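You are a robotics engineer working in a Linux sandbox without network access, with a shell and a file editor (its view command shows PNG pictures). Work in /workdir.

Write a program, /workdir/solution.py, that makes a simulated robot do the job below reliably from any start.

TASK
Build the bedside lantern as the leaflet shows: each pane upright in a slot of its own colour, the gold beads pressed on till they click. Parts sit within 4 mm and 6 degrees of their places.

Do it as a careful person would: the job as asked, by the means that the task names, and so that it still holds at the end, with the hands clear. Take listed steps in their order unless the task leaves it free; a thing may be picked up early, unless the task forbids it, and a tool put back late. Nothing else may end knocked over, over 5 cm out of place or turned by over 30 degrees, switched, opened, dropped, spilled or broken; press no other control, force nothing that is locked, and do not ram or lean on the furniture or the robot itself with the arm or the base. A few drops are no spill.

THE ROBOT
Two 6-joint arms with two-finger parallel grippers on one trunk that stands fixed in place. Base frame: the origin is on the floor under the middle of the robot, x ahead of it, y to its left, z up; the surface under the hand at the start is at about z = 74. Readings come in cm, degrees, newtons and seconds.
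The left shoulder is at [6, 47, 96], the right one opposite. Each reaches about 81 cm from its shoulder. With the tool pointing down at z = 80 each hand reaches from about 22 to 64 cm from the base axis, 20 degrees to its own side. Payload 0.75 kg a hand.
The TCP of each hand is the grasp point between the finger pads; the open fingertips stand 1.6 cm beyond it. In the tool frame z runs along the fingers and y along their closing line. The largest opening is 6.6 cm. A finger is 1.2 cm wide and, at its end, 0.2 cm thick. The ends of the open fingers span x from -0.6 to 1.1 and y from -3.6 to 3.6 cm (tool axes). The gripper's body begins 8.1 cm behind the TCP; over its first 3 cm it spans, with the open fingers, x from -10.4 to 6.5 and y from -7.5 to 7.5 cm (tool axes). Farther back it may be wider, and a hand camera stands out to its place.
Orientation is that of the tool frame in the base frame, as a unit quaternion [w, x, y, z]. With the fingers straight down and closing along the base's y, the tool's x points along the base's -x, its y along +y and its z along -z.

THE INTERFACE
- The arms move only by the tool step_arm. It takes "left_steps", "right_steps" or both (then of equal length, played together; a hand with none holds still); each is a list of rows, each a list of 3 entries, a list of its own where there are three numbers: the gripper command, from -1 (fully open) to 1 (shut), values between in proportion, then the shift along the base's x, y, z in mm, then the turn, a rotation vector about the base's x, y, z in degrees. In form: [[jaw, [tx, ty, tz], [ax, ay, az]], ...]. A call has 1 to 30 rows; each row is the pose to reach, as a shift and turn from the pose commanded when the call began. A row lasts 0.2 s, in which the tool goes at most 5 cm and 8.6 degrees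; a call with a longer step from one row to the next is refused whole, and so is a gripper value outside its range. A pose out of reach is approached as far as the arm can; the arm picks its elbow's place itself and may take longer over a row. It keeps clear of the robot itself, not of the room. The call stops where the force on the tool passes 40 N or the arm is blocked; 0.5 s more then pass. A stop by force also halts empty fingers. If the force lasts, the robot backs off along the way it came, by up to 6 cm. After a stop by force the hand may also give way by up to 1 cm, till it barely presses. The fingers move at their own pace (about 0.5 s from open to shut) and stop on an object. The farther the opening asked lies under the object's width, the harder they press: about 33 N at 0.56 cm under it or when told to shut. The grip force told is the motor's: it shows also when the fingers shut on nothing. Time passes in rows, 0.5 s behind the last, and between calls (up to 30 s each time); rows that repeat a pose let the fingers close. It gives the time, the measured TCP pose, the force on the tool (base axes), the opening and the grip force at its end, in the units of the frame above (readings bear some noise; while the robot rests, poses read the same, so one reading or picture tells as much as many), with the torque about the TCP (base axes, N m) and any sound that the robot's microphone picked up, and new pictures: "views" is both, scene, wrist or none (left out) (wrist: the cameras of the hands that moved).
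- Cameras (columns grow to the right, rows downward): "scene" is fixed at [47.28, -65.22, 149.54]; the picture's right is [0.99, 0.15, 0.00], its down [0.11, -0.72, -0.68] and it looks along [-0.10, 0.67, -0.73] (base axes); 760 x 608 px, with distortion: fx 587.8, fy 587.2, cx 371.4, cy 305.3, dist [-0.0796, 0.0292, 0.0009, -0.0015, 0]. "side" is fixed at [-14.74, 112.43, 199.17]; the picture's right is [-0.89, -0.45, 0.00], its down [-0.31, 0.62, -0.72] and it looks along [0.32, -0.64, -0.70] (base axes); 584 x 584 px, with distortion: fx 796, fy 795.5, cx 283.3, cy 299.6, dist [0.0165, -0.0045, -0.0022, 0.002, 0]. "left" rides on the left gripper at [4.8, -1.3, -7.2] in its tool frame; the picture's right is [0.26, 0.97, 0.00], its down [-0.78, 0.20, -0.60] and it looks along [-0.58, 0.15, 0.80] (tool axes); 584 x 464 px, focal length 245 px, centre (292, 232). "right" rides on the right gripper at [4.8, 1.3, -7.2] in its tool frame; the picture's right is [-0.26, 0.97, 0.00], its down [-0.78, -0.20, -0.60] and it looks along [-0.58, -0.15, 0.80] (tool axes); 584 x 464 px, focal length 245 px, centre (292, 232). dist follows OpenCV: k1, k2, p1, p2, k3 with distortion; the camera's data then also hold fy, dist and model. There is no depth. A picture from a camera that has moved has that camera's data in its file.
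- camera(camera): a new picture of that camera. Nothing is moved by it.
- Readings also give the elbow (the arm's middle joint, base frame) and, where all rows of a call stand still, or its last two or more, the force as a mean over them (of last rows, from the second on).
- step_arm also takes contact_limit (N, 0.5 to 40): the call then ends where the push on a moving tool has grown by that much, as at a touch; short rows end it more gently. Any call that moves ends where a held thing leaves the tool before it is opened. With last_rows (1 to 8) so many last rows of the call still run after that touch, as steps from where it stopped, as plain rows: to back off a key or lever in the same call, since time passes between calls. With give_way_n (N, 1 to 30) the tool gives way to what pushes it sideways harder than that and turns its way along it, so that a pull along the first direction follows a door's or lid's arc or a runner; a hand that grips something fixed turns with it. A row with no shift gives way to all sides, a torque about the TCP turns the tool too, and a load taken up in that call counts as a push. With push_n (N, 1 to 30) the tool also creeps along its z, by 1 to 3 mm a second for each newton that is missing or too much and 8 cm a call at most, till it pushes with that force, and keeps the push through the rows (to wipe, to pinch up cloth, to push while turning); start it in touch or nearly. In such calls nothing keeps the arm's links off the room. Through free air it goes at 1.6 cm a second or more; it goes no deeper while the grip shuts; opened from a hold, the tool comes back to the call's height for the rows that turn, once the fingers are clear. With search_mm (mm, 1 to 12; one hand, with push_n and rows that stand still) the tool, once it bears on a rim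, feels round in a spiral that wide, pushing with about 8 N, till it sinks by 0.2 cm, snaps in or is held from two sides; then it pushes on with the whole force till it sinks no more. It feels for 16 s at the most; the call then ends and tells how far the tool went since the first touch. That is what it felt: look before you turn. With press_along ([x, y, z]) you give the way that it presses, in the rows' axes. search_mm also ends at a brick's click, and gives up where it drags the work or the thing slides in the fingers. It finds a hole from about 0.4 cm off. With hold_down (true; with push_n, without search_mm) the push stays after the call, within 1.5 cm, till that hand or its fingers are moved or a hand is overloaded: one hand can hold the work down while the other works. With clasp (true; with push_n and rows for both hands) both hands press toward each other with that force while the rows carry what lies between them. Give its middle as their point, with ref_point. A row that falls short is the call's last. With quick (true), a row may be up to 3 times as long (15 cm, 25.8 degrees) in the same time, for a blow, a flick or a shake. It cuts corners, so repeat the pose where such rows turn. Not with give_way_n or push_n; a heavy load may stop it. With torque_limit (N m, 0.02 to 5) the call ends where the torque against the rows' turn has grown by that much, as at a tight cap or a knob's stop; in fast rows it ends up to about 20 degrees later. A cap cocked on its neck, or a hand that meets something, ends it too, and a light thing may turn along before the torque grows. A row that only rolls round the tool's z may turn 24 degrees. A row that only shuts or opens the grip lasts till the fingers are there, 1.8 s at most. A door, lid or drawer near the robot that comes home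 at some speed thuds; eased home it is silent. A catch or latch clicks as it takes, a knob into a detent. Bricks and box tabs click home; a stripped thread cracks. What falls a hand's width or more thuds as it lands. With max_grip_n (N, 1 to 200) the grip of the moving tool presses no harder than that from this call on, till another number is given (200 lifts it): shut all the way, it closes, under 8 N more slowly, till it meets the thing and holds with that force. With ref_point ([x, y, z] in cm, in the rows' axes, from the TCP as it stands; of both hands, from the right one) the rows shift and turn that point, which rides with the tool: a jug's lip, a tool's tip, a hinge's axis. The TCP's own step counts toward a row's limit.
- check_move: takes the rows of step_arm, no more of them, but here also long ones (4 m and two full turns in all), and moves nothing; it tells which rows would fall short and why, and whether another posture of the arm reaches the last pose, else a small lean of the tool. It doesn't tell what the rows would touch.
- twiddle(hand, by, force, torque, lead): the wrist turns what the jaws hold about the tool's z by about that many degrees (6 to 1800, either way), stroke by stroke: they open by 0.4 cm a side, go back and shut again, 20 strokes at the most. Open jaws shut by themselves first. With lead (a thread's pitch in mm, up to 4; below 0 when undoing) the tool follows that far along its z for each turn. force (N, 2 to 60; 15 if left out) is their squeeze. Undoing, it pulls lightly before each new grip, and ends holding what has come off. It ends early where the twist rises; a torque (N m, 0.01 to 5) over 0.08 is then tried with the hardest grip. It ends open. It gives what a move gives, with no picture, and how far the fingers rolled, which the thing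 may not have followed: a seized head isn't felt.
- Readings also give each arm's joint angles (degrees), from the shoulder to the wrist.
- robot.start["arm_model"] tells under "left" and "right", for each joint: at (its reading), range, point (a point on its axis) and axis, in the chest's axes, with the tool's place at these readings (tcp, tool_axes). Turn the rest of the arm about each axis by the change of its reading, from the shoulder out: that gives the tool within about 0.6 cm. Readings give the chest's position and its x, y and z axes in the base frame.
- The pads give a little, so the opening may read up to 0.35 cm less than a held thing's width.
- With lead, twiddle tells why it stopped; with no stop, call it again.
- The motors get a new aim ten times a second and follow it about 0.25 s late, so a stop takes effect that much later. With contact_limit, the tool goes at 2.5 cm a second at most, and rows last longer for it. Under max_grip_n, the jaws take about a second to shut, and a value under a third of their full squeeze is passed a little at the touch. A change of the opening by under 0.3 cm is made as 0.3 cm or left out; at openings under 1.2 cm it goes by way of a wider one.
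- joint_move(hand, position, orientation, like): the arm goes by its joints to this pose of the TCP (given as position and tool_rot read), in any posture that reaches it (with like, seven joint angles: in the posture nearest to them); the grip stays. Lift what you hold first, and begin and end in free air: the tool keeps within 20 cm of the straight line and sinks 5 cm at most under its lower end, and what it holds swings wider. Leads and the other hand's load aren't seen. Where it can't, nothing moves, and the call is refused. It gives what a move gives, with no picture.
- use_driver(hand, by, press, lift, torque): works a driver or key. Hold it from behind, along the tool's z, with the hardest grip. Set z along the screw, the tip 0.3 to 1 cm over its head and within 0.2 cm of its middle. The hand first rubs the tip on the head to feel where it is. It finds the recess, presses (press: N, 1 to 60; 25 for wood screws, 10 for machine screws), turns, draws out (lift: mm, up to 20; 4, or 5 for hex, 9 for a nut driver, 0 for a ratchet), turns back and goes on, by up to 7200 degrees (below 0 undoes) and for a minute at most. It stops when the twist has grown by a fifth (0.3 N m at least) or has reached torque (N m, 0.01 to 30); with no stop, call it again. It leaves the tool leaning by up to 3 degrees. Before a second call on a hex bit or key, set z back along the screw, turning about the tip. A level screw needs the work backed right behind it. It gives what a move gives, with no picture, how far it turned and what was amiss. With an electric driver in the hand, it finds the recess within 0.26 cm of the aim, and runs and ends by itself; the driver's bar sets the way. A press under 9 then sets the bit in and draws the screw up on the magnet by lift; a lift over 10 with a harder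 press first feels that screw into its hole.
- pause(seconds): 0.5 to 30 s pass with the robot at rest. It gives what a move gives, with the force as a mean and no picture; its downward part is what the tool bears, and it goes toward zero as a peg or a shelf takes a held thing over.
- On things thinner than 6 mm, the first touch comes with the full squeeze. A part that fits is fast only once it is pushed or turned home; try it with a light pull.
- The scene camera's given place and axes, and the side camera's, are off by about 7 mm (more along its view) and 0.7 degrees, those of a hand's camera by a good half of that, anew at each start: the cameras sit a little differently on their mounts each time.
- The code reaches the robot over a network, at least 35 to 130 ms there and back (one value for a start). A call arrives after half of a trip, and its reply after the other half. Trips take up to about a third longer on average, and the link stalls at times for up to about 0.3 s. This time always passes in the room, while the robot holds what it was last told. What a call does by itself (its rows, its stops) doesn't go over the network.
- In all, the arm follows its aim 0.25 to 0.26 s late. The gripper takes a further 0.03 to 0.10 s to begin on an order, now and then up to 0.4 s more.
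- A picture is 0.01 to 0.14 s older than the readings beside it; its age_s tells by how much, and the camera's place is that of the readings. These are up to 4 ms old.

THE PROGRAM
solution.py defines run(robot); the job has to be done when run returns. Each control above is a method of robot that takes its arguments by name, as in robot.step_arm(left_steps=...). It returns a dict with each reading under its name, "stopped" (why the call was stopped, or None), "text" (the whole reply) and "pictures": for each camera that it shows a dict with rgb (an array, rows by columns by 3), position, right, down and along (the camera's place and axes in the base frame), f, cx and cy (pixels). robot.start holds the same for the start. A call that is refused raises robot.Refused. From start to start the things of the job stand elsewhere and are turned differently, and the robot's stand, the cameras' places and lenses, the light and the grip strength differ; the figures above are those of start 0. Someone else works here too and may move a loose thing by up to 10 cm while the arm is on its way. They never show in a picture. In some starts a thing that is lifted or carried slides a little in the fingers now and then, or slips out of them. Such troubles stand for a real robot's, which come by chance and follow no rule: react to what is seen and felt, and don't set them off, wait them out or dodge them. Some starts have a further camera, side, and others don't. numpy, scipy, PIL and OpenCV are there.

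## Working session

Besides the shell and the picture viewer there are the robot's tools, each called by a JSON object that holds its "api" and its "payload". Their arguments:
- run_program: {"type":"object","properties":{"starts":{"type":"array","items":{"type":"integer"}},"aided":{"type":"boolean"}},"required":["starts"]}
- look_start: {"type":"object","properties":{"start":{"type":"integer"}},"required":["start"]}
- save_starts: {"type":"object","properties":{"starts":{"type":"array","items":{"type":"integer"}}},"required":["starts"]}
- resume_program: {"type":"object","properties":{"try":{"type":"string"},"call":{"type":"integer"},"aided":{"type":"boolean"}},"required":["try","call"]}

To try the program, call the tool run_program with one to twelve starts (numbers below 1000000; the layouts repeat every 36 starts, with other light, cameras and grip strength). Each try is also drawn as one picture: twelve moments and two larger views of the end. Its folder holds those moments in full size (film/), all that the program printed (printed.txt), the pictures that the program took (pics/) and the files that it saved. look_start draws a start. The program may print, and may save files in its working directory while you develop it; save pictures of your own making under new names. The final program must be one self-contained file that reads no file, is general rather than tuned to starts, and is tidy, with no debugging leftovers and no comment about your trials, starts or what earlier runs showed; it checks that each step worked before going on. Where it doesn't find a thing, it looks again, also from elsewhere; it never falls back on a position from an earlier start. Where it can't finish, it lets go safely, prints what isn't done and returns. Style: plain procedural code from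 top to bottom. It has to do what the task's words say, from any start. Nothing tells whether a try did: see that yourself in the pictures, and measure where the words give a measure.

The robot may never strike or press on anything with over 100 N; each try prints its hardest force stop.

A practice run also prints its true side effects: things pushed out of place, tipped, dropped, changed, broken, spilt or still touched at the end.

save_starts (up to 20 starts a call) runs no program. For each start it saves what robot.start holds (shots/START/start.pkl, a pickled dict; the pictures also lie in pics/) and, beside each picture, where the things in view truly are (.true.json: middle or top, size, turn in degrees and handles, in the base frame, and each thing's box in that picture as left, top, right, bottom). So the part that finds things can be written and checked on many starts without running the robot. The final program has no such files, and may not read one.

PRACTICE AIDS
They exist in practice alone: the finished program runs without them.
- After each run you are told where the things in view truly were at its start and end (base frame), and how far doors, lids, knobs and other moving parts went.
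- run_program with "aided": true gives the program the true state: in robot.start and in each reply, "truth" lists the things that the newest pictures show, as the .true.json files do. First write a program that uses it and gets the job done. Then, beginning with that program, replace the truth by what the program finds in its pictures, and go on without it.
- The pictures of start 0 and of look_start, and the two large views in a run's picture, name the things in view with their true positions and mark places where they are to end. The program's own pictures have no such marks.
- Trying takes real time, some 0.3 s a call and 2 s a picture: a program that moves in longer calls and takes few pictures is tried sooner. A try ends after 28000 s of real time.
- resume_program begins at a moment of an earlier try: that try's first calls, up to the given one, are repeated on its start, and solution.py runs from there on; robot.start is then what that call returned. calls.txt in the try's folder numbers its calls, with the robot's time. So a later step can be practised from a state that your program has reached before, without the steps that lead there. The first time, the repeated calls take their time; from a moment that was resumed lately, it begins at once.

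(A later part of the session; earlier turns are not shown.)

```bash
cd /workdir && cat src/h_plan.py
```

```text
# ---------------------------------------------------------------- keeping clear of things

CELL, MAP_CORNER, MAP_CELLS = 0.25, np.array([0.0, -75.0]), (400, 600)
BARE, FINGERTIP, FINGER_BACK, BODY, TRAVEL = range(5)
MARGINS = ((0, 0), (0.25, 0.1), (0.5, 0.4), (1.25, 1.0), (2.0, 1.5))  # sideways and upward, for each of the above


def skin(points, spacing):
    """Points spread over the hull of the given ones."""
    n = int(2 * np.ptp(points, axis=0).max() / spacing) + 2
    shares = np.array([(i, j, n - i - j) for i in range(n + 1) for j in range(n + 1 - i)]) / n
    dense = np.vstack([points, *(shares @ points[ConvexHull(points).simplices])])
    return dense[np.unique(np.round(dense / spacing), axis=0, return_index=True)[1]]


FINGER_SKIN = np.vstack([FINGER[:4], skin(FINGER, 0.9)])
GRIPPER_SKIN = np.vstack([skin(box(*b), 1.6) for b in GRIPPER_BOXES])
LINK_SKIN = skin(LINK_SHAPE["points"], 3.5)
SKIN_MARGINS = np.r_[np.tile(np.where(FINGER_SKIN[:, 2] > -1.2, FINGERTIP, FINGER_BACK), 2),
                     np.full(len(GRIPPER_SKIN), BODY), np.full(2 * len(LINK_SKIN), TRAVEL)]
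PART_SKINS = {kind: skin(KINDS[kind]["shape"]["points"], 1.2) for kind in KINDS if kind != "board"}


def height_maps(world, without=(), extra=()):
    """The height of the top of whatever stands on the table, once for each margin; the plinth is never left out."""
    bodies = [(kind_of(world, name)["shape"], placed(world, name)) for name in things(world)
              if (name == "plinth" or name not in without) and world["frames"][name]["parent"] not in HANDS]
    tops = np.full(MAP_CELLS, TABLE_HEIGHT - 2)
    for body, T in [*bodies, *extra, (ROBOT_DECK, np.eye(4))]:
        for piece in body["solids"]:
            points, planes = apply(T, piece["points"]), piece["planes"] @ inverse(T)
            corners = (points[:, :2] - MAP_CORNER) / CELL
            low, high = (np.clip(bound, 0, MAP_CELLS).astype(int) for bound in (corners.min(0), corners.max(0) + 2))
            inside = np.zeros(np.maximum(high - low, 1), np.uint8)
            cv2.fillConvexPoly(inside, cv2.convexHull((16 * (corners - low)[:, ::-1]).astype(np.int32)), 1, shift=4)
            cells, planes = np.argwhere(inside[:high[0] - low[0], :high[1] - low[1]]) + low, planes[planes[:, 2] > 0.5]
            heights = -((cells * CELL + MAP_CORNER) @ planes[:, :2].T + planes[:, 3]) / planes[:, 2]
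            tops[tuple(cells.T)] = np.maximum(tops[tuple(cells.T)], heights.min(1, initial=points[:, 2].max()))
    discs = [cv2.getStructuringElement(cv2.MORPH_ELLIPSE, (2 * round(aside / CELL) + 1,) * 2) for aside, _ in MARGINS]
    return np.array([cv2.dilate(tops.astype(np.float32), disc) + above for disc, (_, above) in zip(discs, MARGINS)])


def intrusion(maps, margins, points):
    """How far each point would have to rise to keep its margin."""
    cells = np.clip(np.round((points[..., :2] - MAP_CORNER) / CELL).astype(int), 0, np.array(MAP_CELLS) - 1)
    return maps[margins, cells[..., 0], cells[..., 1]] - points[..., 2]


def arm_points(world, hand, joints, gap):
    """Points on the fingers, the gripper and the links, in the order of SKIN_MARGINS."""
    frames = arm_frames(world, hand, joints)
    half = np.asarray(gap) / 2
    return np.concatenate([apply(frames[6] @ shift(0, half), FINGER_SKIN),
                           apply(frames[6] @ shift(0, -half), FINGER_SKIN * (1, -1, 1)), apply(frames[6], GRIPPER_SKIN),
                           apply(frames[1], LINK_SKIN), apply(frames[2], LINK_SKIN)], axis=-2)


def loaded_points(world, hand, joints, gap=None):
    """Points on the arm and on what it holds."""
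    points, name = arm_points(world, hand, joints, gap or world[hand]["gap"]), world[hand]["holds"]
    if name is None:
        return points
    held = arm_frames(world, hand, joints)[6] @ relative(world, name, hand)
    return np.concatenate([points, apply(held, PART_SKINS[world["frames"][name]["kind"]])], axis=-2)


def clearance(points, others):
    """For each set of points, how near it comes to the other points, up to 5."""
    return np.minimum(cKDTree(others.reshape(-1, 3)).query(points, distance_upper_bound=5)[0].min(-1), 5)


def strain(joints):
    """A cost for postures in which the arm is stretched or its wrist is straight or twisted far."""
    waist, shoulder, elbow, roll, wrist, spin = np.moveaxis(joints, -1, 0)
    excess = [(54 - elbow) / 16, (30 - wrist) / 15, (wrist - 100) / 20, np.abs(roll) / 110, (np.abs(spin) - 110) / 50]
    return np.sum(np.maximum(excess, 0) ** 2, axis=0)


# ---------------------------------------------------------------- ways to grip a part, and where they are possible

def grip_set(period, height, width, azimuths, tilts, reach=1.0, cost=0.0):
    """Tool poses in a part's frame; each grip lists the poses that the part's symmetry makes alike.

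    A tilt is the angle of the fingers to the part's axis; reach says how near to their tips they hold it.
    """
    return [{"tools": shift(0, 0, height) @ turn("z", azimuth + np.arange(0, 360, period)) @ turn("y", -tilt)
             @ FINGERS_DOWN @ shift(-0.3, 0, -reach), "width": width, "point": np.array([0, 0, height]),
             "opening": min(width + 1.8, WIDEST), "cost": cost + (0.25 if tilt < 0 else 0) + ((abs(tilt) - 35) / 60) ** 2}
            for azimuth in azimuths for tilt in tilts]


TILTS = (-60, -45, -30, -15, 0, 15, 30, 45, 52, 60, 68)
STEEP = (-120, -90, -75, 75, 90, 105, 120, 135)
END_TO_END = {"tools": turn("z", np.arange(0, 360, 15)) @ shift(0, 0, BEAD_LENGTH / 2) @ turn("x", 90) @ shift(-0.3, 0, -1.25),
              "width": BEAD_LENGTH, "point": np.array([0, 0, BEAD_LENGTH / 2]), "opening": BEAD_LENGTH + 1.6, "cost": 0.3}
PANE_GRIPS = grip_set(180, 10.3, 0.52, [90], TILTS) + grip_set(180, 10.6, 5.63, [0], TILTS, cost=0.3)
for tilt, reach in ((60, 1.82), (75, 1.67), (90, 1.54), (105, 1.67)):  # by the very tips, as for a pane that lies flat
    PANE_GRIPS += grip_set(180, 10.0, 5.63, [0], [tilt], reach, cost=2.0)
GRIPS = {
    "candle": grip_set(15, 3.8, 3.79, [0], TILTS + STEEP),
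    "plinth": [{**grip, "tools": corner @ grip["tools"], "point": apply(corner, grip["point"])}
               for corner in CORNERS for grip in grip_set(15, 3.2, 1.87, [0], (0, 15, 30, 45))],
    "post": grip_set(15, 12.95, 0.67, [0], TILTS + STEEP),
    "roof": grip_set(60, 4.4, 2.17, [0, 15, 30, 45], TILTS[1:]),
    "bead": grip_set(15, 1.2, 1.75, [0], TILTS + STEEP, reach=1.25) + [END_TO_END, {**END_TO_END, "tools": END_TO_END["tools"] @ shift(0.6, 0) @ turn("z", 180)}],
    **{colour + " pane": PANE_GRIPS for colour in FRAME}}


def stances(world, maps, hand, kind, T, tools, opening, entry=(0, 0, 0)):
    """Rates tool poses (given in the frame T of a part at rest) that are reached and left straight from above.

    Returns their costs (infinite where impossible) and how far the hand must rise from each to travel with the part.
    """
    cost, rise = np.full(len(tools), np.inf), np.zeros(len(tools))
    joints = joints_for(world, hand, T @ tools)
    k = np.flatnonzero(within_limits(joints))
    points = arm_points(world, hand, joints[k], np.broadcast_to(opening, len(tools))[k])
    free = intrusion(maps, np.maximum(SKIN_MARGINS - 2, BARE), points).max(-1) < 0
    k, points = k[free], points[free]
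    crowded = 8 * np.mean(intrusion(maps, np.minimum(SKIN_MARGINS + 1, TRAVEL), points) > 0, axis=-1)
    for margins, toll in ((SKIN_MARGINS, 1.5), (np.maximum(SKIN_MARGINS - 1, FINGERTIP), 15)):
        crowded += toll * (intrusion(maps, margins, points).max(-1) > 0)
    load = intrusion(maps, TRAVEL, apply(T, PART_SKINS[kind]) + entry).max()
    rise[k] = np.maximum(intrusion(maps, TRAVEL, points + entry).max(-1), max(load, 3.5)) + 0.5
    above = joints_for(world, hand, shift(entry + rise[k, None] * UP) @ T @ tools[k])
    smooth = within_limits(above) & (np.abs(above - joints[k]).max(-1) < 60)
    slanted = ((T @ tools[k])[:, 2, 1] / 0.3) ** 2
    cost[k] = np.where(smooth, strain(joints[k]) + 0.3 * strain(above) + crowded + slanted, np.inf)
    return cost, rise


def grip_costs(world, maps, kind, T, entry=(0, 0, 0)):
    """For each hand and each grip of a kind of part, the cost of the best stance when the part has this pose."""
    grips = GRIPS[kind]
    tools = np.concatenate([grip["tools"] for grip in grips])
    openings = np.repeat([grip["opening"] for grip in grips], len(grips[0]["tools"]))
    costs = np.array([stances(world, maps, hand, kind, T, tools, openings, entry)[0] for hand in HANDS])
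    return costs.reshape(2, len(grips), -1).min(2) + [grip["cost"] / 2 for grip in grips]


# ---------------------------------------------------------------- seats: the places where parts are put

def seat(parent, T, depth=0.0, slack=0.3, entry=(0, 0, 0), toll=3.0):
    """depth: how far a part goes in; slack: how well to aim; entry: the side to come from; toll: the cost of a stay."""
    return {"parent": parent, "pose": T, "depth": depth, "slack": slack, "entry": np.array(entry, float), "toll": toll}


RING = seat("plinth", shift(0, 0, DECK), RING_RIM - DECK, 0.1)
SLOTS = [seat("plinth", T @ shift(0, 0, DECK), SOCKET_RIM - DECK, 0.1) for T in SIDES]
SOCKETS = [seat("plinth", T @ shift(0, 0, DECK), SOCKET_RIM - DECK, 0.12, 1.2 * T[:3, 0]) for T in CORNERS]
TOP = seat("plinth", shift(0, 0, DECK + SHOULDER_HEIGHT), POST_HEIGHT - SHOULDER_HEIGHT, 0.13)
PINS = [seat("plinth", TOP["pose"] @ T @ shift(0, 0, EAVES), TOP["depth"] - EAVES, 0.12) for T in CORNERS]
STANDS = {"post": [seat("board", T, 1.68, 0.12) for T in POST_STANDS],
          "pane": [seat("board", T, 1.2, 0.1) for T in PANE_STANDS]}
LANTERN = shape([solid(lathe([(9.75, 0), (9.75, DECK + POST_HEIGHT + 1)], 6), RED)])


def seat_pose(world, place):
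    return placed(world, place["parent"]) @ place["pose"]


def seat_entry(world, place):
    return placed(world, place["parent"])[:3, :3] @ place["entry"]


def seat_costs(world, maps, kind, place):
    return grip_costs(world, maps, kind, seat_pose(world, place), seat_entry(world, place))


def load_stances(world, maps, hand, place):
    """Rates the ways to put the held part in a place: costs, rises, and the turns of the part that they stand for."""
    name = world[hand]["holds"]
    turns = turn("z", np.arange(0, 360, kind_of(world, name)["period"]))
    tools = turns @ relative(world, hand, name)
    return *stances(world, maps, hand, world["frames"][name]["kind"], seat_pose(world, place), tools,
                    world[hand]["grip"]["opening"], seat_entry(world, place)), turns


def spare_places(world, maps, kind):
    """Places where a part may be put down on its way, to be taken again by another grip or the other hand."""
    holes = {"post": SOCKETS + STANDS["post"], "pane": SLOTS + STANDS["pane"]}
    places = [place for place in holes.get(kind.split()[-1], []) if occupant(world, place) is None]
    board = placed(world, "board")
    spots = shift(*np.reshape(np.meshgrid(np.arange(-17.5, 10, 1.5), np.arange(-36, 37, 1.5)), (2, -1)))
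    for rest in KINDS[kind]["rests"]:
        radius = np.linalg.norm(apply(rest, PART_SKINS[kind])[:, :2], axis=1).max()
        disc = np.vstack([lathe([(r, MARGINS[TRAVEL][1] + 0.3)], 16) for r in np.linspace(0, radius + 0.5, 6)])
        free = spots[intrusion(maps, TRAVEL, apply(board @ spots, disc)).max(-1) < 0]
        free = free[(free[:, 0, 3] > BOARD_X[0] + radius) & (np.abs(free[:, 1, 3]) > 12 * (kind == "bead"))]
        far = np.array([np.linalg.norm((board @ free)[:, :2, 3] - SHOULDER[hand][:2], axis=1) for hand in HANDS])
        for k in {*np.abs(far - 44).argmin(1), far.max(0).argmin()} if len(free) else ():
            if rest[2, 2] > 0.5:
                places.append(seat("board", free[k] @ rest))
            else:
                places += [seat("board", free[k] @ turn("z", yaw) @ rest, toll=6.0) for yaw in range(0, 360, 45)]
    return places


def next_leg(world, maps, kind, start, finish, spares, direct=True):
    """The first leg of the cheapest way from the start's grips to the finish's, by way of up to two spare places.

    Returns the cost of the whole way, the hand, the grip, and the spare place where the leg ends, if any.
    """
    ends, rest = [finish], [0 if direct else np.inf]
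    if spares:
        between = np.array([seat_costs(world, maps, kind, spare) for spare in spares])
        tolls = np.array([spare["toll"] for spare in spares])
        onward = tolls + (between + finish).min((1, 2))
        ends += list(between)
        rest += list(np.minimum(onward, tolls + ((between[:, None] + between).min((2, 3)) + onward).min(1)))
    costs = start + np.array(ends) + np.array(rest)[:, None, None]
    end, hand, grip = np.unravel_index(costs.argmin(), costs.shape)
    return costs.min(), HANDS[hand], GRIPS[kind][grip], ([None] + spares)[end]


# ---------------------------------------------------------------- paths and viewpoints

PARKED = {hand: np.array([side * -20.0, -38, 126, 0, 72, 0]) for hand, side in zip(HANDS, (1, -1))}


def is_parked(world, hand):
    return np.abs(world[hand]["joints"] - PARKED[hand]).max() < 5


def raised(world, hand, joints, height):
    """Joint angles with the tool at least this high, and drawn in as far as the arm's reach demands."""
    T = arm_frames(world, hand, joints)[6]
    inward = unit((SHOULDER[hand] - T[:3, 3]) * (1, 1, 0)) * np.arange(20.0)[:, None]
    options = joints_for(world, hand, shift(inward + UP * max(height - T[2, 3], 0)) @ T)
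    lifted = options[np.argmax(options[:, 2] > min(joints[2], 34) - 0.5)]
    return lifted if within_limits(lifted) and abs(lifted[3] - joints[3]) < 45 else np.r_[lifted[:3], joints[3:]]


def through(waypoints, pace=1.0):
    """Joint angles in short even steps from the first waypoint through the others."""
    steps = []
    for a, b in zip(waypoints, waypoints[1:]):
        fine = chain(np.linspace(a, b, 9))[6]
        moves = untwist(inverse(fine[:-1]) @ fine[1:]).reshape(8, 2, 3)
        count = max(8 * np.max(np.linalg.norm(moves, axis=2) / (3.0, 6.0)), np.abs(b - a).max() / 7) / pace
        if np.abs(b - a).max() > 0.01:
            steps += list(np.linspace(a, b, int(count) + 2)[1:])
    return np.array(steps or waypoints[-1:])


def ways(world, hand, goal):
    """Lists of waypoints worth trying: ever higher, straight or by the parking place, then with a step aside first."""
    start = world[hand]["joints"]
    for between in ([], [PARKED[hand]]):
        for height in (0, 86, 90, 95, 100, 106, 112, 118):
            yield [start, *(raised(world, hand, joints, height) for joints in (start, *between, goal)), goal]
    for aside in start + world["random"].normal(size=(30, 6)) * (8, 8, 8, 4, 4, 0):
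        if within_limits(aside):
            yield [start, aside, *(raised(world, hand, joints, 103) for joints in (aside, goal)), goal]


def route(world, maps, hand, goal, margin=TRAVEL):
    """Steps in joint angles that take the hand and its load to the goal, over things and past the other arm."""
    other, here = (loaded_points(world, arm, world[arm]["joints"]) for arm in (OTHER[hand], hand))
    excused, room = max(intrusion(maps, margin, here).max(), 0), min(clearance(here, other) - 0.3, 1.5 + 0.7 * margin)
    is_far = np.linalg.norm((chain(goal)[6] - world[hand]["read"])[:2, 3]) > 5
    for way in ways(world, hand, goal):
        first, across = through(way[:2]), through(way[1:-1])
        steps = np.vstack([first, across, through(way[-2:])])
        points, number = loaded_points(world, hand, steps), np.arange(len(steps)) - len(first)
        is_low = is_far and points[(number >= 0) & (number < len(across)), :, 2].min() < TABLE_HEIGHT + 8
        is_clear = np.all(intrusion(maps, margin, points).max(-1) < 0.3 + excused * (number < 0))
        if is_clear and not is_low and clearance(points, other).min() > room:
            return steps
    return None


def viewpoints(world, maps, hand, target, wish):
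    """Joint angles from which the hand's camera sees the target, and how far each is from the wish.

    The wish is (azimuth, elevation, distance, roll) of the line of sight; an azimuth may be given with alternatives.
    """
    views = np.reshape(np.meshgrid(np.arange(-180, 180, 15), (20, 32, 45, 58, 72), (15, 19, 24, 30, 37),
                                   (0, 60, -60, 150, -150)), (4, -1))
    mount = world["frames"][hand + " camera"]["pose"]
    along = mount[:3, :3] @ unit(np.array([0, -0.35, 1]))
    across = unit(np.cross((0, 1, 0), along))
    sight = pose(np.array([across, np.cross(along, across), along]).T, mount[:3, 3])
    tools = (shift(target) @ turn("z", views[0]) @ turn("y", views[1] - 90) @ FINGERS_DOWN @ turn("z", views[3])
             @ shift(0, 0, -views[2]) @ inverse(sight))
    joints = joints_for(world, hand, tools)
    cost = (np.min(wrap(views[0] - np.reshape(wish[0], (-1, 1))) ** 2, axis=0) / 35 ** 2 + ((views[1] - wish[1]) / 25) ** 2
            + ((views[2] - wish[2]) / 9) ** 2 + (wrap(views[3] - wish[3]) / 70) ** 2 + 0.5 * strain(joints))
    k = np.flatnonzero(within_limits(joints) & (tools[:, 0, 3] > 22))
    k = k[np.argsort(cost[k])][:250]
    k = k[intrusion(maps, TRAVEL, loaded_points(world, hand, joints[k], WIDEST)).max(-1) < -0.5]
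    return joints[k], cost[k]


def hidden_share(world, hand, joints, points, bodies):
    """The share of the points that the bodies would hide from the hand's camera."""
    eye = apply(arm_frames(world, hand, joints)[6], world["frames"][hand + " camera"]["pose"][:3, 3])
    return np.mean(cast(bodies, eye, unit(points - eye))[0] < np.linalg.norm(points - eye, axis=1) - 1.5)
```

```bash
cd /workdir && cat src/i_move.py src/e_arm.py; cat wl.py
```

```text
# ---------------------------------------------------------------- moving and looking

def lead_for(joints, way):
    """How far the command must be ahead of soft joints that move this way (1, -1, or 0 at rest): friction and sag."""
    reach, lean = np.sin(np.radians([joints[1], joints[1] + joints[2] + joints[4]]))
    return way * np.array([0.11, 0.66 + 0.39 * reach, 0.4, 0.2, 0.16, 0.17]) - (0, 0.66 + reach, 0.48, 0, 0.3 * lean, 0)


def play(world, hand, commands):
    """Runs commanded joint angles as rows; a stop raises RuntimeError."""
    arm = world[hand]
    commands = np.vstack([through(pair, 1.3) for pair in zip([solve_joints(arm["command"]), *commands], commands)])
    for first in range(0, len(commands), 30):
        poses = chain(commands[first:first + 30])[6]
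        turns = Rotation.from_matrix(poses[:, :3, :3] @ arm["command"][:3, :3].T).as_rotvec(degrees=True)
        shifts = 10 * (poses[:, :3, 3] - arm["command"][:3, 3])
        rows = [[arm["jaw"], s.tolist(), t.tolist()] for s, t in zip(shifts, turns)]
        reply = world["robot"].step_arm(**{hand + "_steps": rows})
        take_readings(world, reply)
        arm["command"] = poses[-1]
        if arm["holds"] and any(sound in reply["text"] for sound in ("snap", "click")):
            world["frames"][arm["holds"]]["clicked"] = True
        DEBUG("play", hand, commands[first:first + 30], reply)
        if "commanded pose is now" in reply["text"]:
            arm["command"] = arm["read"]
        if reply["stopped"] or arm["command"] is arm["read"]:
            raise RuntimeError(reply["stopped"] or "a pose was out of reach")
        if np.abs(solve_joints(arm["command"]) - arm["joints"])[:3].max() > 8:
            raise RuntimeError("the arm does not follow")


def follow(world, hand, steps):
    """Moves through joint angles, leading each joint by its sag and friction."""
    before, commands = world[hand]["joints"], []
    lead = np.clip(solve_joints(world[hand]["command"]) - before, -3, 3)
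    for joints in steps:
        push = np.clip((joints - before) / 0.1, -1, 1)
        lead = lead + np.abs(push) * (lead_for(joints, np.sign(push)) - lead)
        commands.append(joints + lead)
        before = joints
    play(world, hand, commands + commands[-1:])


def set_command(world, hand, joints):
    """A short move to an absolute pose, after which the program and the robot agree on what is commanded."""
    T = chain(joints + lead_for(joints, 0))[6]
    x, y, z, w = Rotation.from_matrix(T[:3, :3]).as_quat().tolist()
    take_readings(world, world["robot"].joint_move(hand=hand, position=(T[:3, 3] + SHOULDER[hand]).tolist(), orientation=[w, x, y, z]))
    world[hand]["command"] = T


def set_fingers(world, hand, gap):
    world[hand]["jaw"] = float(1 - 2 * gap / WIDEST)
    play(world, hand, [solve_joints(world[hand]["command"])] * 2)


def glide(world, hand, T, pace=1.5):
    """Takes the tool in a straight line to a pose."""
    start = placed(world, hand)
    way = untwist(inverse(start) @ T)
    count = int(max(np.linalg.norm(way[:3]) / pace, np.linalg.norm(way[3:]) / 4)) + 2
    steps = joints_for(world, hand, start @ twist(np.arange(1, count + 1)[:, None] / count * way))
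    jump = np.abs(np.diff(steps, axis=0, prepend=[world[hand]["joints"]])).max()
    if not within_limits(steps[-1], JOINT_LEEWAY) or jump > 40 or np.linalg.norm(way[3:]) > 25:
        raise RuntimeError("the straight way is out of reach")
    follow(world, hand, steps)


def nudge(world, hand, point, by):
    """Shifts a point that rides with the hand by a small step, using only the three stiff joints."""
    arm = world[hand]
    slopes = motion(world, hand)[:, world["frames"][hand + " joints"]["slot"]][:, :3]
    change = np.r_[np.linalg.solve(slopes[:3] + np.radians(np.cross(slopes[3:].T, point).T), by), 0, 0, 0]
    lead, wanted = solve_joints(arm["command"]) - arm["joints"], lead_for(arm["joints"], 0.8 * np.sign(change))
    lead = np.where(change > 0.03, np.maximum(lead, wanted), np.where(change < -0.03, np.minimum(lead, wanted), lead))
    play(world, hand, [arm["joints"] + lead + share * change for share in (0.5, 1, 1)])


def settle(world, hand, T, point, slack, tries=3):
    """Nudges until a point in the hand's frame is where the pose T would have it; returns the sideways miss."""
    for remaining in range(tries, -1, -1):
        at = apply(placed(world, hand), point)
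        miss = apply(T, point) - at
        DEBUG("settle", hand, miss)
        if remaining == 0 or np.linalg.norm(miss[:2]) < slack and abs(miss[2]) < 0.22:
            return np.linalg.norm(miss[:2])
        nudge(world, hand, at, miss)


def travel(world, hand, goal):
    """Takes the hand to joint angles in free air, parking the other hand if it is in the way."""
    maps = height_maps(world)
    for arm, margin in ((hand, TRAVEL), (OTHER[hand], TRAVEL), (hand, TRAVEL), (hand, BODY), (OTHER[hand], BODY),
                        (hand, BODY), (hand, FINGER_BACK)):
        aim = goal if arm == hand else PARKED[arm]
        steps = None if arm != hand and is_parked(world, arm) else route(world, maps, arm, aim, margin)
        if steps is not None:
            follow(world, arm, steps)
            if aim is PARKED[arm] or np.linalg.norm(world[arm]["read"][:3, 3] - chain(aim)[6][:3, 3]) > 0.7:
                set_command(world, arm, aim)
            if arm == hand:
                return
    raise RuntimeError("there is no free path")


def park(world, hand):
    if not is_parked(world, hand):
        travel(world, hand, PARKED[hand])


def take_picture(world, camera):
    """A picture that goes with the latest readings: if the hand has crept on since, both are taken anew."""
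    for _ in range(3):
        view = prepare(world["robot"].camera(camera=camera)["pictures"][camera])
        view["camera"] = camera + " camera"
        if camera not in HANDS:
            break
        due = shift(SHOULDER[camera]) @ world[camera]["read"] @ world["frames"][view["camera"]]["pose"]
        if np.linalg.norm((view["stated"] - due)[:3, 3]) < 0.12:
            break
        take_readings(world, world["robot"].pause(seconds=0.5))
    return view


def look(world, camera, unsure=()):
    """Takes a picture and corrects the model by it; a thing that keeps missing its place counts as lost."""
    view = take_picture(world, camera)
    DEBUG("look", view, unsure)
    fits = study(world, view, unsure)
    settled = [name for name in fits if world["frames"][name]["parent"] in (None, "board") and name != "plinth"]
    if amiss(joint_fit(fits, settled), 100) and find_base(world, view, "board"):
        fits = study(world, view, unsure)
    if poor(fits.get("plinth")) and fits["plinth"][1] >= 60 and find_base(world, view, "plinth"):
        fits = study(world, view, unsure)
    for name, fit in fits.items():
        frame = world["frames"][name]
        is_shaded = frame["kind"] not in ("roof", "bead") and world["frames"]["roof"]["parent"] != "board"
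        if frame["parent"] == "plinth" and (is_shaded or poor(fits.get("plinth"))):
            continue
        frame["sightings"] += good(fit)
        frame["misses"] = 0 if good(fit) else frame["misses"] + amiss(fit, 60 if "plinth" in (name, frame["parent"]) else 25)
        if name != "plinth" and frame["parent"] in ("board", "plinth") and frame["misses"] > min(frame["sightings"], 2):
            print(f"The {frame['kind']} is not where it was.")
            frame["known"] = False
    discover(world, view)
    DEBUG("looked", view, fits)
    return fits


def go_and_see(world, hand, target, wish, points=None, bodies=None, avoid=None):
    """Takes the hand to a viewpoint near the wish from which the points are seen; returns whether there is one."""
    maps, other = height_maps(world), OTHER[hand]
    joints, cost = viewpoints(world, maps, hand, target, wish)
    avoid = loaded_points(world, other, world[other]["joints"]) if avoid is None else avoid
    k = np.flatnonzero(clearance(loaded_points(world, hand, joints, WIDEST), avoid) > 4)[:40]
    if points is not None:
        cost[k] += [5 * hidden_share(world, hand, q, points, bodies) for q in joints[k]]
    for best in k[np.argsort(cost[k])][:6]:
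        steps = route(world, maps, hand, joints[best])
        if steps is not None:
            follow(world, hand, steps)
            if world[hand]["jaw"] > -1 and world[hand]["holds"] is None:
                set_fingers(world, hand, WIDEST)
            return True
    return False


# board x, y (for the left hand; mirrored for the right), then azimuth, elevation, distance and roll of the line of sight
SURVEY = [(-6, 27, -15, 60, 37, 0), (-14, 34, 30, 70, 30, 60), (-2, 22, -60, 35, 30, 0), (-14, 12, -90, 70, 24, -60),
          (2, 26, -30, 70, 30, 150), (-4, 0, -30, 55, 30, 0), (-12, 4, -50, 72, 30, -150), (0, 0, -50, 30, 24, 0)]


def survey_view(world, hand, x, y, azimuth, elevation, distance, roll):
    side = 1 if hand == "left" else -1
    if go_and_see(world, hand, apply(placed(world, "board"), (x, side * y, 2)), (side * azimuth, elevation, distance, side * roll)):
        look(world, hand)


def look_from_afar(world):
    for camera in ("scene", "side"):
        if camera + " camera" in world["frames"]:
            look(world, camera)


def find_board(world):
    """Finds the board from afar or, failing that, with the camera of a hand held high; returns whether it did."""
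    high = {hand: raised(world, hand, world[hand]["joints"], 104) for hand in HANDS}
    for hand in HANDS:
        set_command(world, hand, high[hand])
    for hand in HANDS:
        follow(world, hand, through([world[hand]["joints"], PARKED[hand]]))
    for camera in ("scene", "side", *HANDS):
        if camera in HANDS:
            follow(world, camera, through([world[camera]["joints"], high[camera]]))
        if camera + " camera" in world["frames"] and lay_out(world, take_picture(world, camera)) > 0.25:
            look(world, camera)
            return True
    return False


def survey(world):
    """Finds the loose parts, and learns the arms' and cameras' errors by seeing the kit from many postures."""
    look_from_afar(world)
    for hand in HANDS:
        for wish in SURVEY:
            survey_view(world, hand, *wish)
        park(world, hand)


def inspect_beads(world):
    """Looks along each loose bead whose ends have not yet been told apart."""
    for name in things(world, "bead") * 2:
        frame = world["frames"][name]
        if frame["known"] and frame["parent"] == "board" and frame["evidence"] < SURE and frame["inspections"] < 3:
            middle, axis = centre(world, name), placed(world, name)[:3, 2]
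            wish = (heading(axis) + np.array([0, 180]), 32 if abs(axis[2]) < 0.5 else 72, 19, 0)
            hands = sorted(HANDS, key=lambda hand: np.linalg.norm(SHOULDER[hand] - middle))
            hand, frame["inspections"] = hands[frame["inspections"] % 2], frame["inspections"] + 1
            if go_and_see(world, hand, middle, wish, middle + np.outer([-1, 0, 1], axis), other_bodies(world, name)):
                look(world, hand)


def lost(world):
    return missing(world) + (["plinth"] if world["frames"]["plinth"]["misses"] else [])


def search(world):
    """Looks for lost things: from afar with the arms out of the way, then closely where they were, then everywhere."""
    if not lost(world):
        return
    for hand in HANDS:
        park(world, hand)
    look_from_afar(world)
    for name in lost(world):
        last = centre(world, name) * (1, 1, 0) + (TABLE_HEIGHT + 2) * UP
        for hand in sorted(HANDS, key=lambda hand: np.linalg.norm(SHOULDER[hand] - last)):
            for swing, elevation in ((0, 72), (50, 45), (-50, 45)):
                wish = (heading(last - SHOULDER[hand]) + swing, elevation, 30, 0)
                if name in lost(world) and go_and_see(world, hand, last, wish):
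                    look(world, hand)
            park(world, hand)
    for hand in HANDS:
        for wish in SURVEY:
            if lost(world):
                survey_view(world, hand, *wish)
        park(world, hand)


# ---------------------------------------------------------------- the arms

HANDS = ("left", "right")
OTHER = {"left": "right", "right": "left"}
SHOULDER = {"left": np.array([6.0, 47.0, 96.0]), "right": np.array([6.0, -47.0, 96.0])}
ELBOW_OFFSET, UPPER_ARM, FOREARM, WRIST = 5.955, 30.0, 30.0, 19.97
JOINT_AXES = "zyyzyz"
LINKS = shift(np.array([[0, 0, 0], [0, 0, 0], [ELBOW_OFFSET, 0, UPPER_ARM], [0, 0, FOREARM], [0, 0, 0], [0, 0, 0]], float))
JOINT_LOW, JOINT_HIGH = np.array([-100, -60, 24, -135, 10, -165]), np.array([100, 68.5, 145, 135, 120, 165])
JOINT_LEEWAY = np.array([8, 1.5, 8, 20, 5, 8])  # how far a correction may go past the limits that plans keep to
FINGERS_DOWN = turn("y", 180)
WIDEST = 6.6

FINGER = np.vstack([box((-0.17, 0.83), (0, 0.13), (1.65,)), box((-2.6, 2.3), (0.6, 2.6), (-4.6, -7.1))])
GRIPPER_BOXES = [((-1.75, 1.6), (-7.5, 7.5), (-9.6, -7.1)), ((-11.8, 0), (-2.6, 2.6), (-15, -10.3)),
                 ((-2.7, 2.7), (-2.7, 2.7), (-22, -9.6)), ((2, 6.6), (-2.5, 2.5), (-10.3, -7.6))]
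FINGER_SHAPES = [shape([solid(FINGER * (1, side, 1), GREY, edges=False)]) for side in (1, -1)]
GRIPPER_SHAPE = shape([solid(box(*b), GREY, edges=False) for b in GRIPPER_BOXES])
LINK_SHAPE = shape([solid(box((-3.5, 3.5), (-3.5, 3.5), (-3, FOREARM)), GREY, edges=False)])
ROBOT_DECK = shape([solid(box((-20, 18.5), (-65, 65), (78, 84.5)), GREY, edges=False)])


def chain(joints):
    """The frames of the six joints and of the tool, from the shoulder."""
    frames, T = [], np.eye(4)
    for k, axis in enumerate(JOINT_AXES):
        T = T @ LINKS[k] @ turn(axis, joints[..., k])
        frames.append(T)
    return frames + [T @ shift(0, 0, WRIST)]


def solve_joints(T):
    """Joint angles, elbow up, for tool poses given from the shoulder; an arm that is too short comes out straight."""
    wrist = T[..., :3, 3] - WRIST * T[..., :3, 2]
    upper, lean = np.hypot(ELBOW_OFFSET, UPPER_ARM), np.arctan2(ELBOW_OFFSET, UPPER_ARM)
    bend = np.arccos(np.clip((np.sum(wrist ** 2, axis=-1) - upper ** 2 - FOREARM ** 2) / (2 * upper * FOREARM), -1, 1))
    slope = np.arctan2(np.hypot(wrist[..., 0], wrist[..., 1]), wrist[..., 2])
    shoulder = np.degrees(slope - np.arctan2(FOREARM * np.sin(bend), upper + FOREARM * np.cos(bend)) - lean)
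    waist, elbow = heading(wrist), np.degrees(bend + lean)
    M = turn("y", -shoulder - elbow) @ turn("z", -waist) @ T
    return np.stack([waist, shoulder, elbow, heading(M[..., :2, 2]), np.degrees(np.arccos(np.clip(M[..., 2, 2], -1, 1))),
                     np.degrees(np.arctan2(M[..., 2, 1], -M[..., 2, 0]))], axis=-1)


def within_limits(joints, leeway=0):
    return np.all((joints > JOINT_LOW - leeway) & (joints < JOINT_HIGH + leeway), axis=-1)
from vl import *
import lib
for run in sys.argv[1:]:
  seq=[[] for _ in SLOTS]
  for f in sorted(glob.glob(f'runs/{run}/dbg/look*.pkl')):
    c=int(f[-8:-4]); w,v,u=load_look(run,c)
    if not any(occupant(w,sl) for sl in SLOTS): continue
    fits=absorb(w,v,[n for n in things(w) if w['frames'][n]['parent'] not in HANDS])
    for i,sl in enumerate(SLOTS):
        name=occupant(w,sl)
        s=name and samples(w,v,[name],3.0,200)
        if s:
                k=w['frames'][name]['slot'].start+4
                T=inverse(seat_pose(w,sl))@placed(w,name); lean=np.degrees(T[0,2]); sg=np.sign(T[0,0])
                tell=np.abs(s['across'][:,k])*4.8>2.5; s={q:x[tell] for q,x in s.items()}
                if tell.sum()>=12:
                    sc=edge_scores(v,s,s['pixel']+(sg*(np.array([-4.8,0,4.8])-lean))[:,None,None]*s['slope'][:,:,k],s['normal'],1.5)
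                    if sc.max()>1.5*np.sort(sc)[1] and sc.max()>.3: seq[i].append((c,'-0+'[sc.argmax()],v['camera'][0],tell.sum(),(100*sc).astype(int)))
  print(run)
  for i,q in enumerate(seq):
      ch=[(a,b) for a,b in zip([(0,'0')]+q,q) if a[1]!=b[1]]
      if ch: print('  slot',i,len(q),' '.join('%d>%d%s%s/%d%s'%(a[0],b[0],b[2],b[1],b[3],b[4]) for a,b in ch).replace('[ ','['))
```

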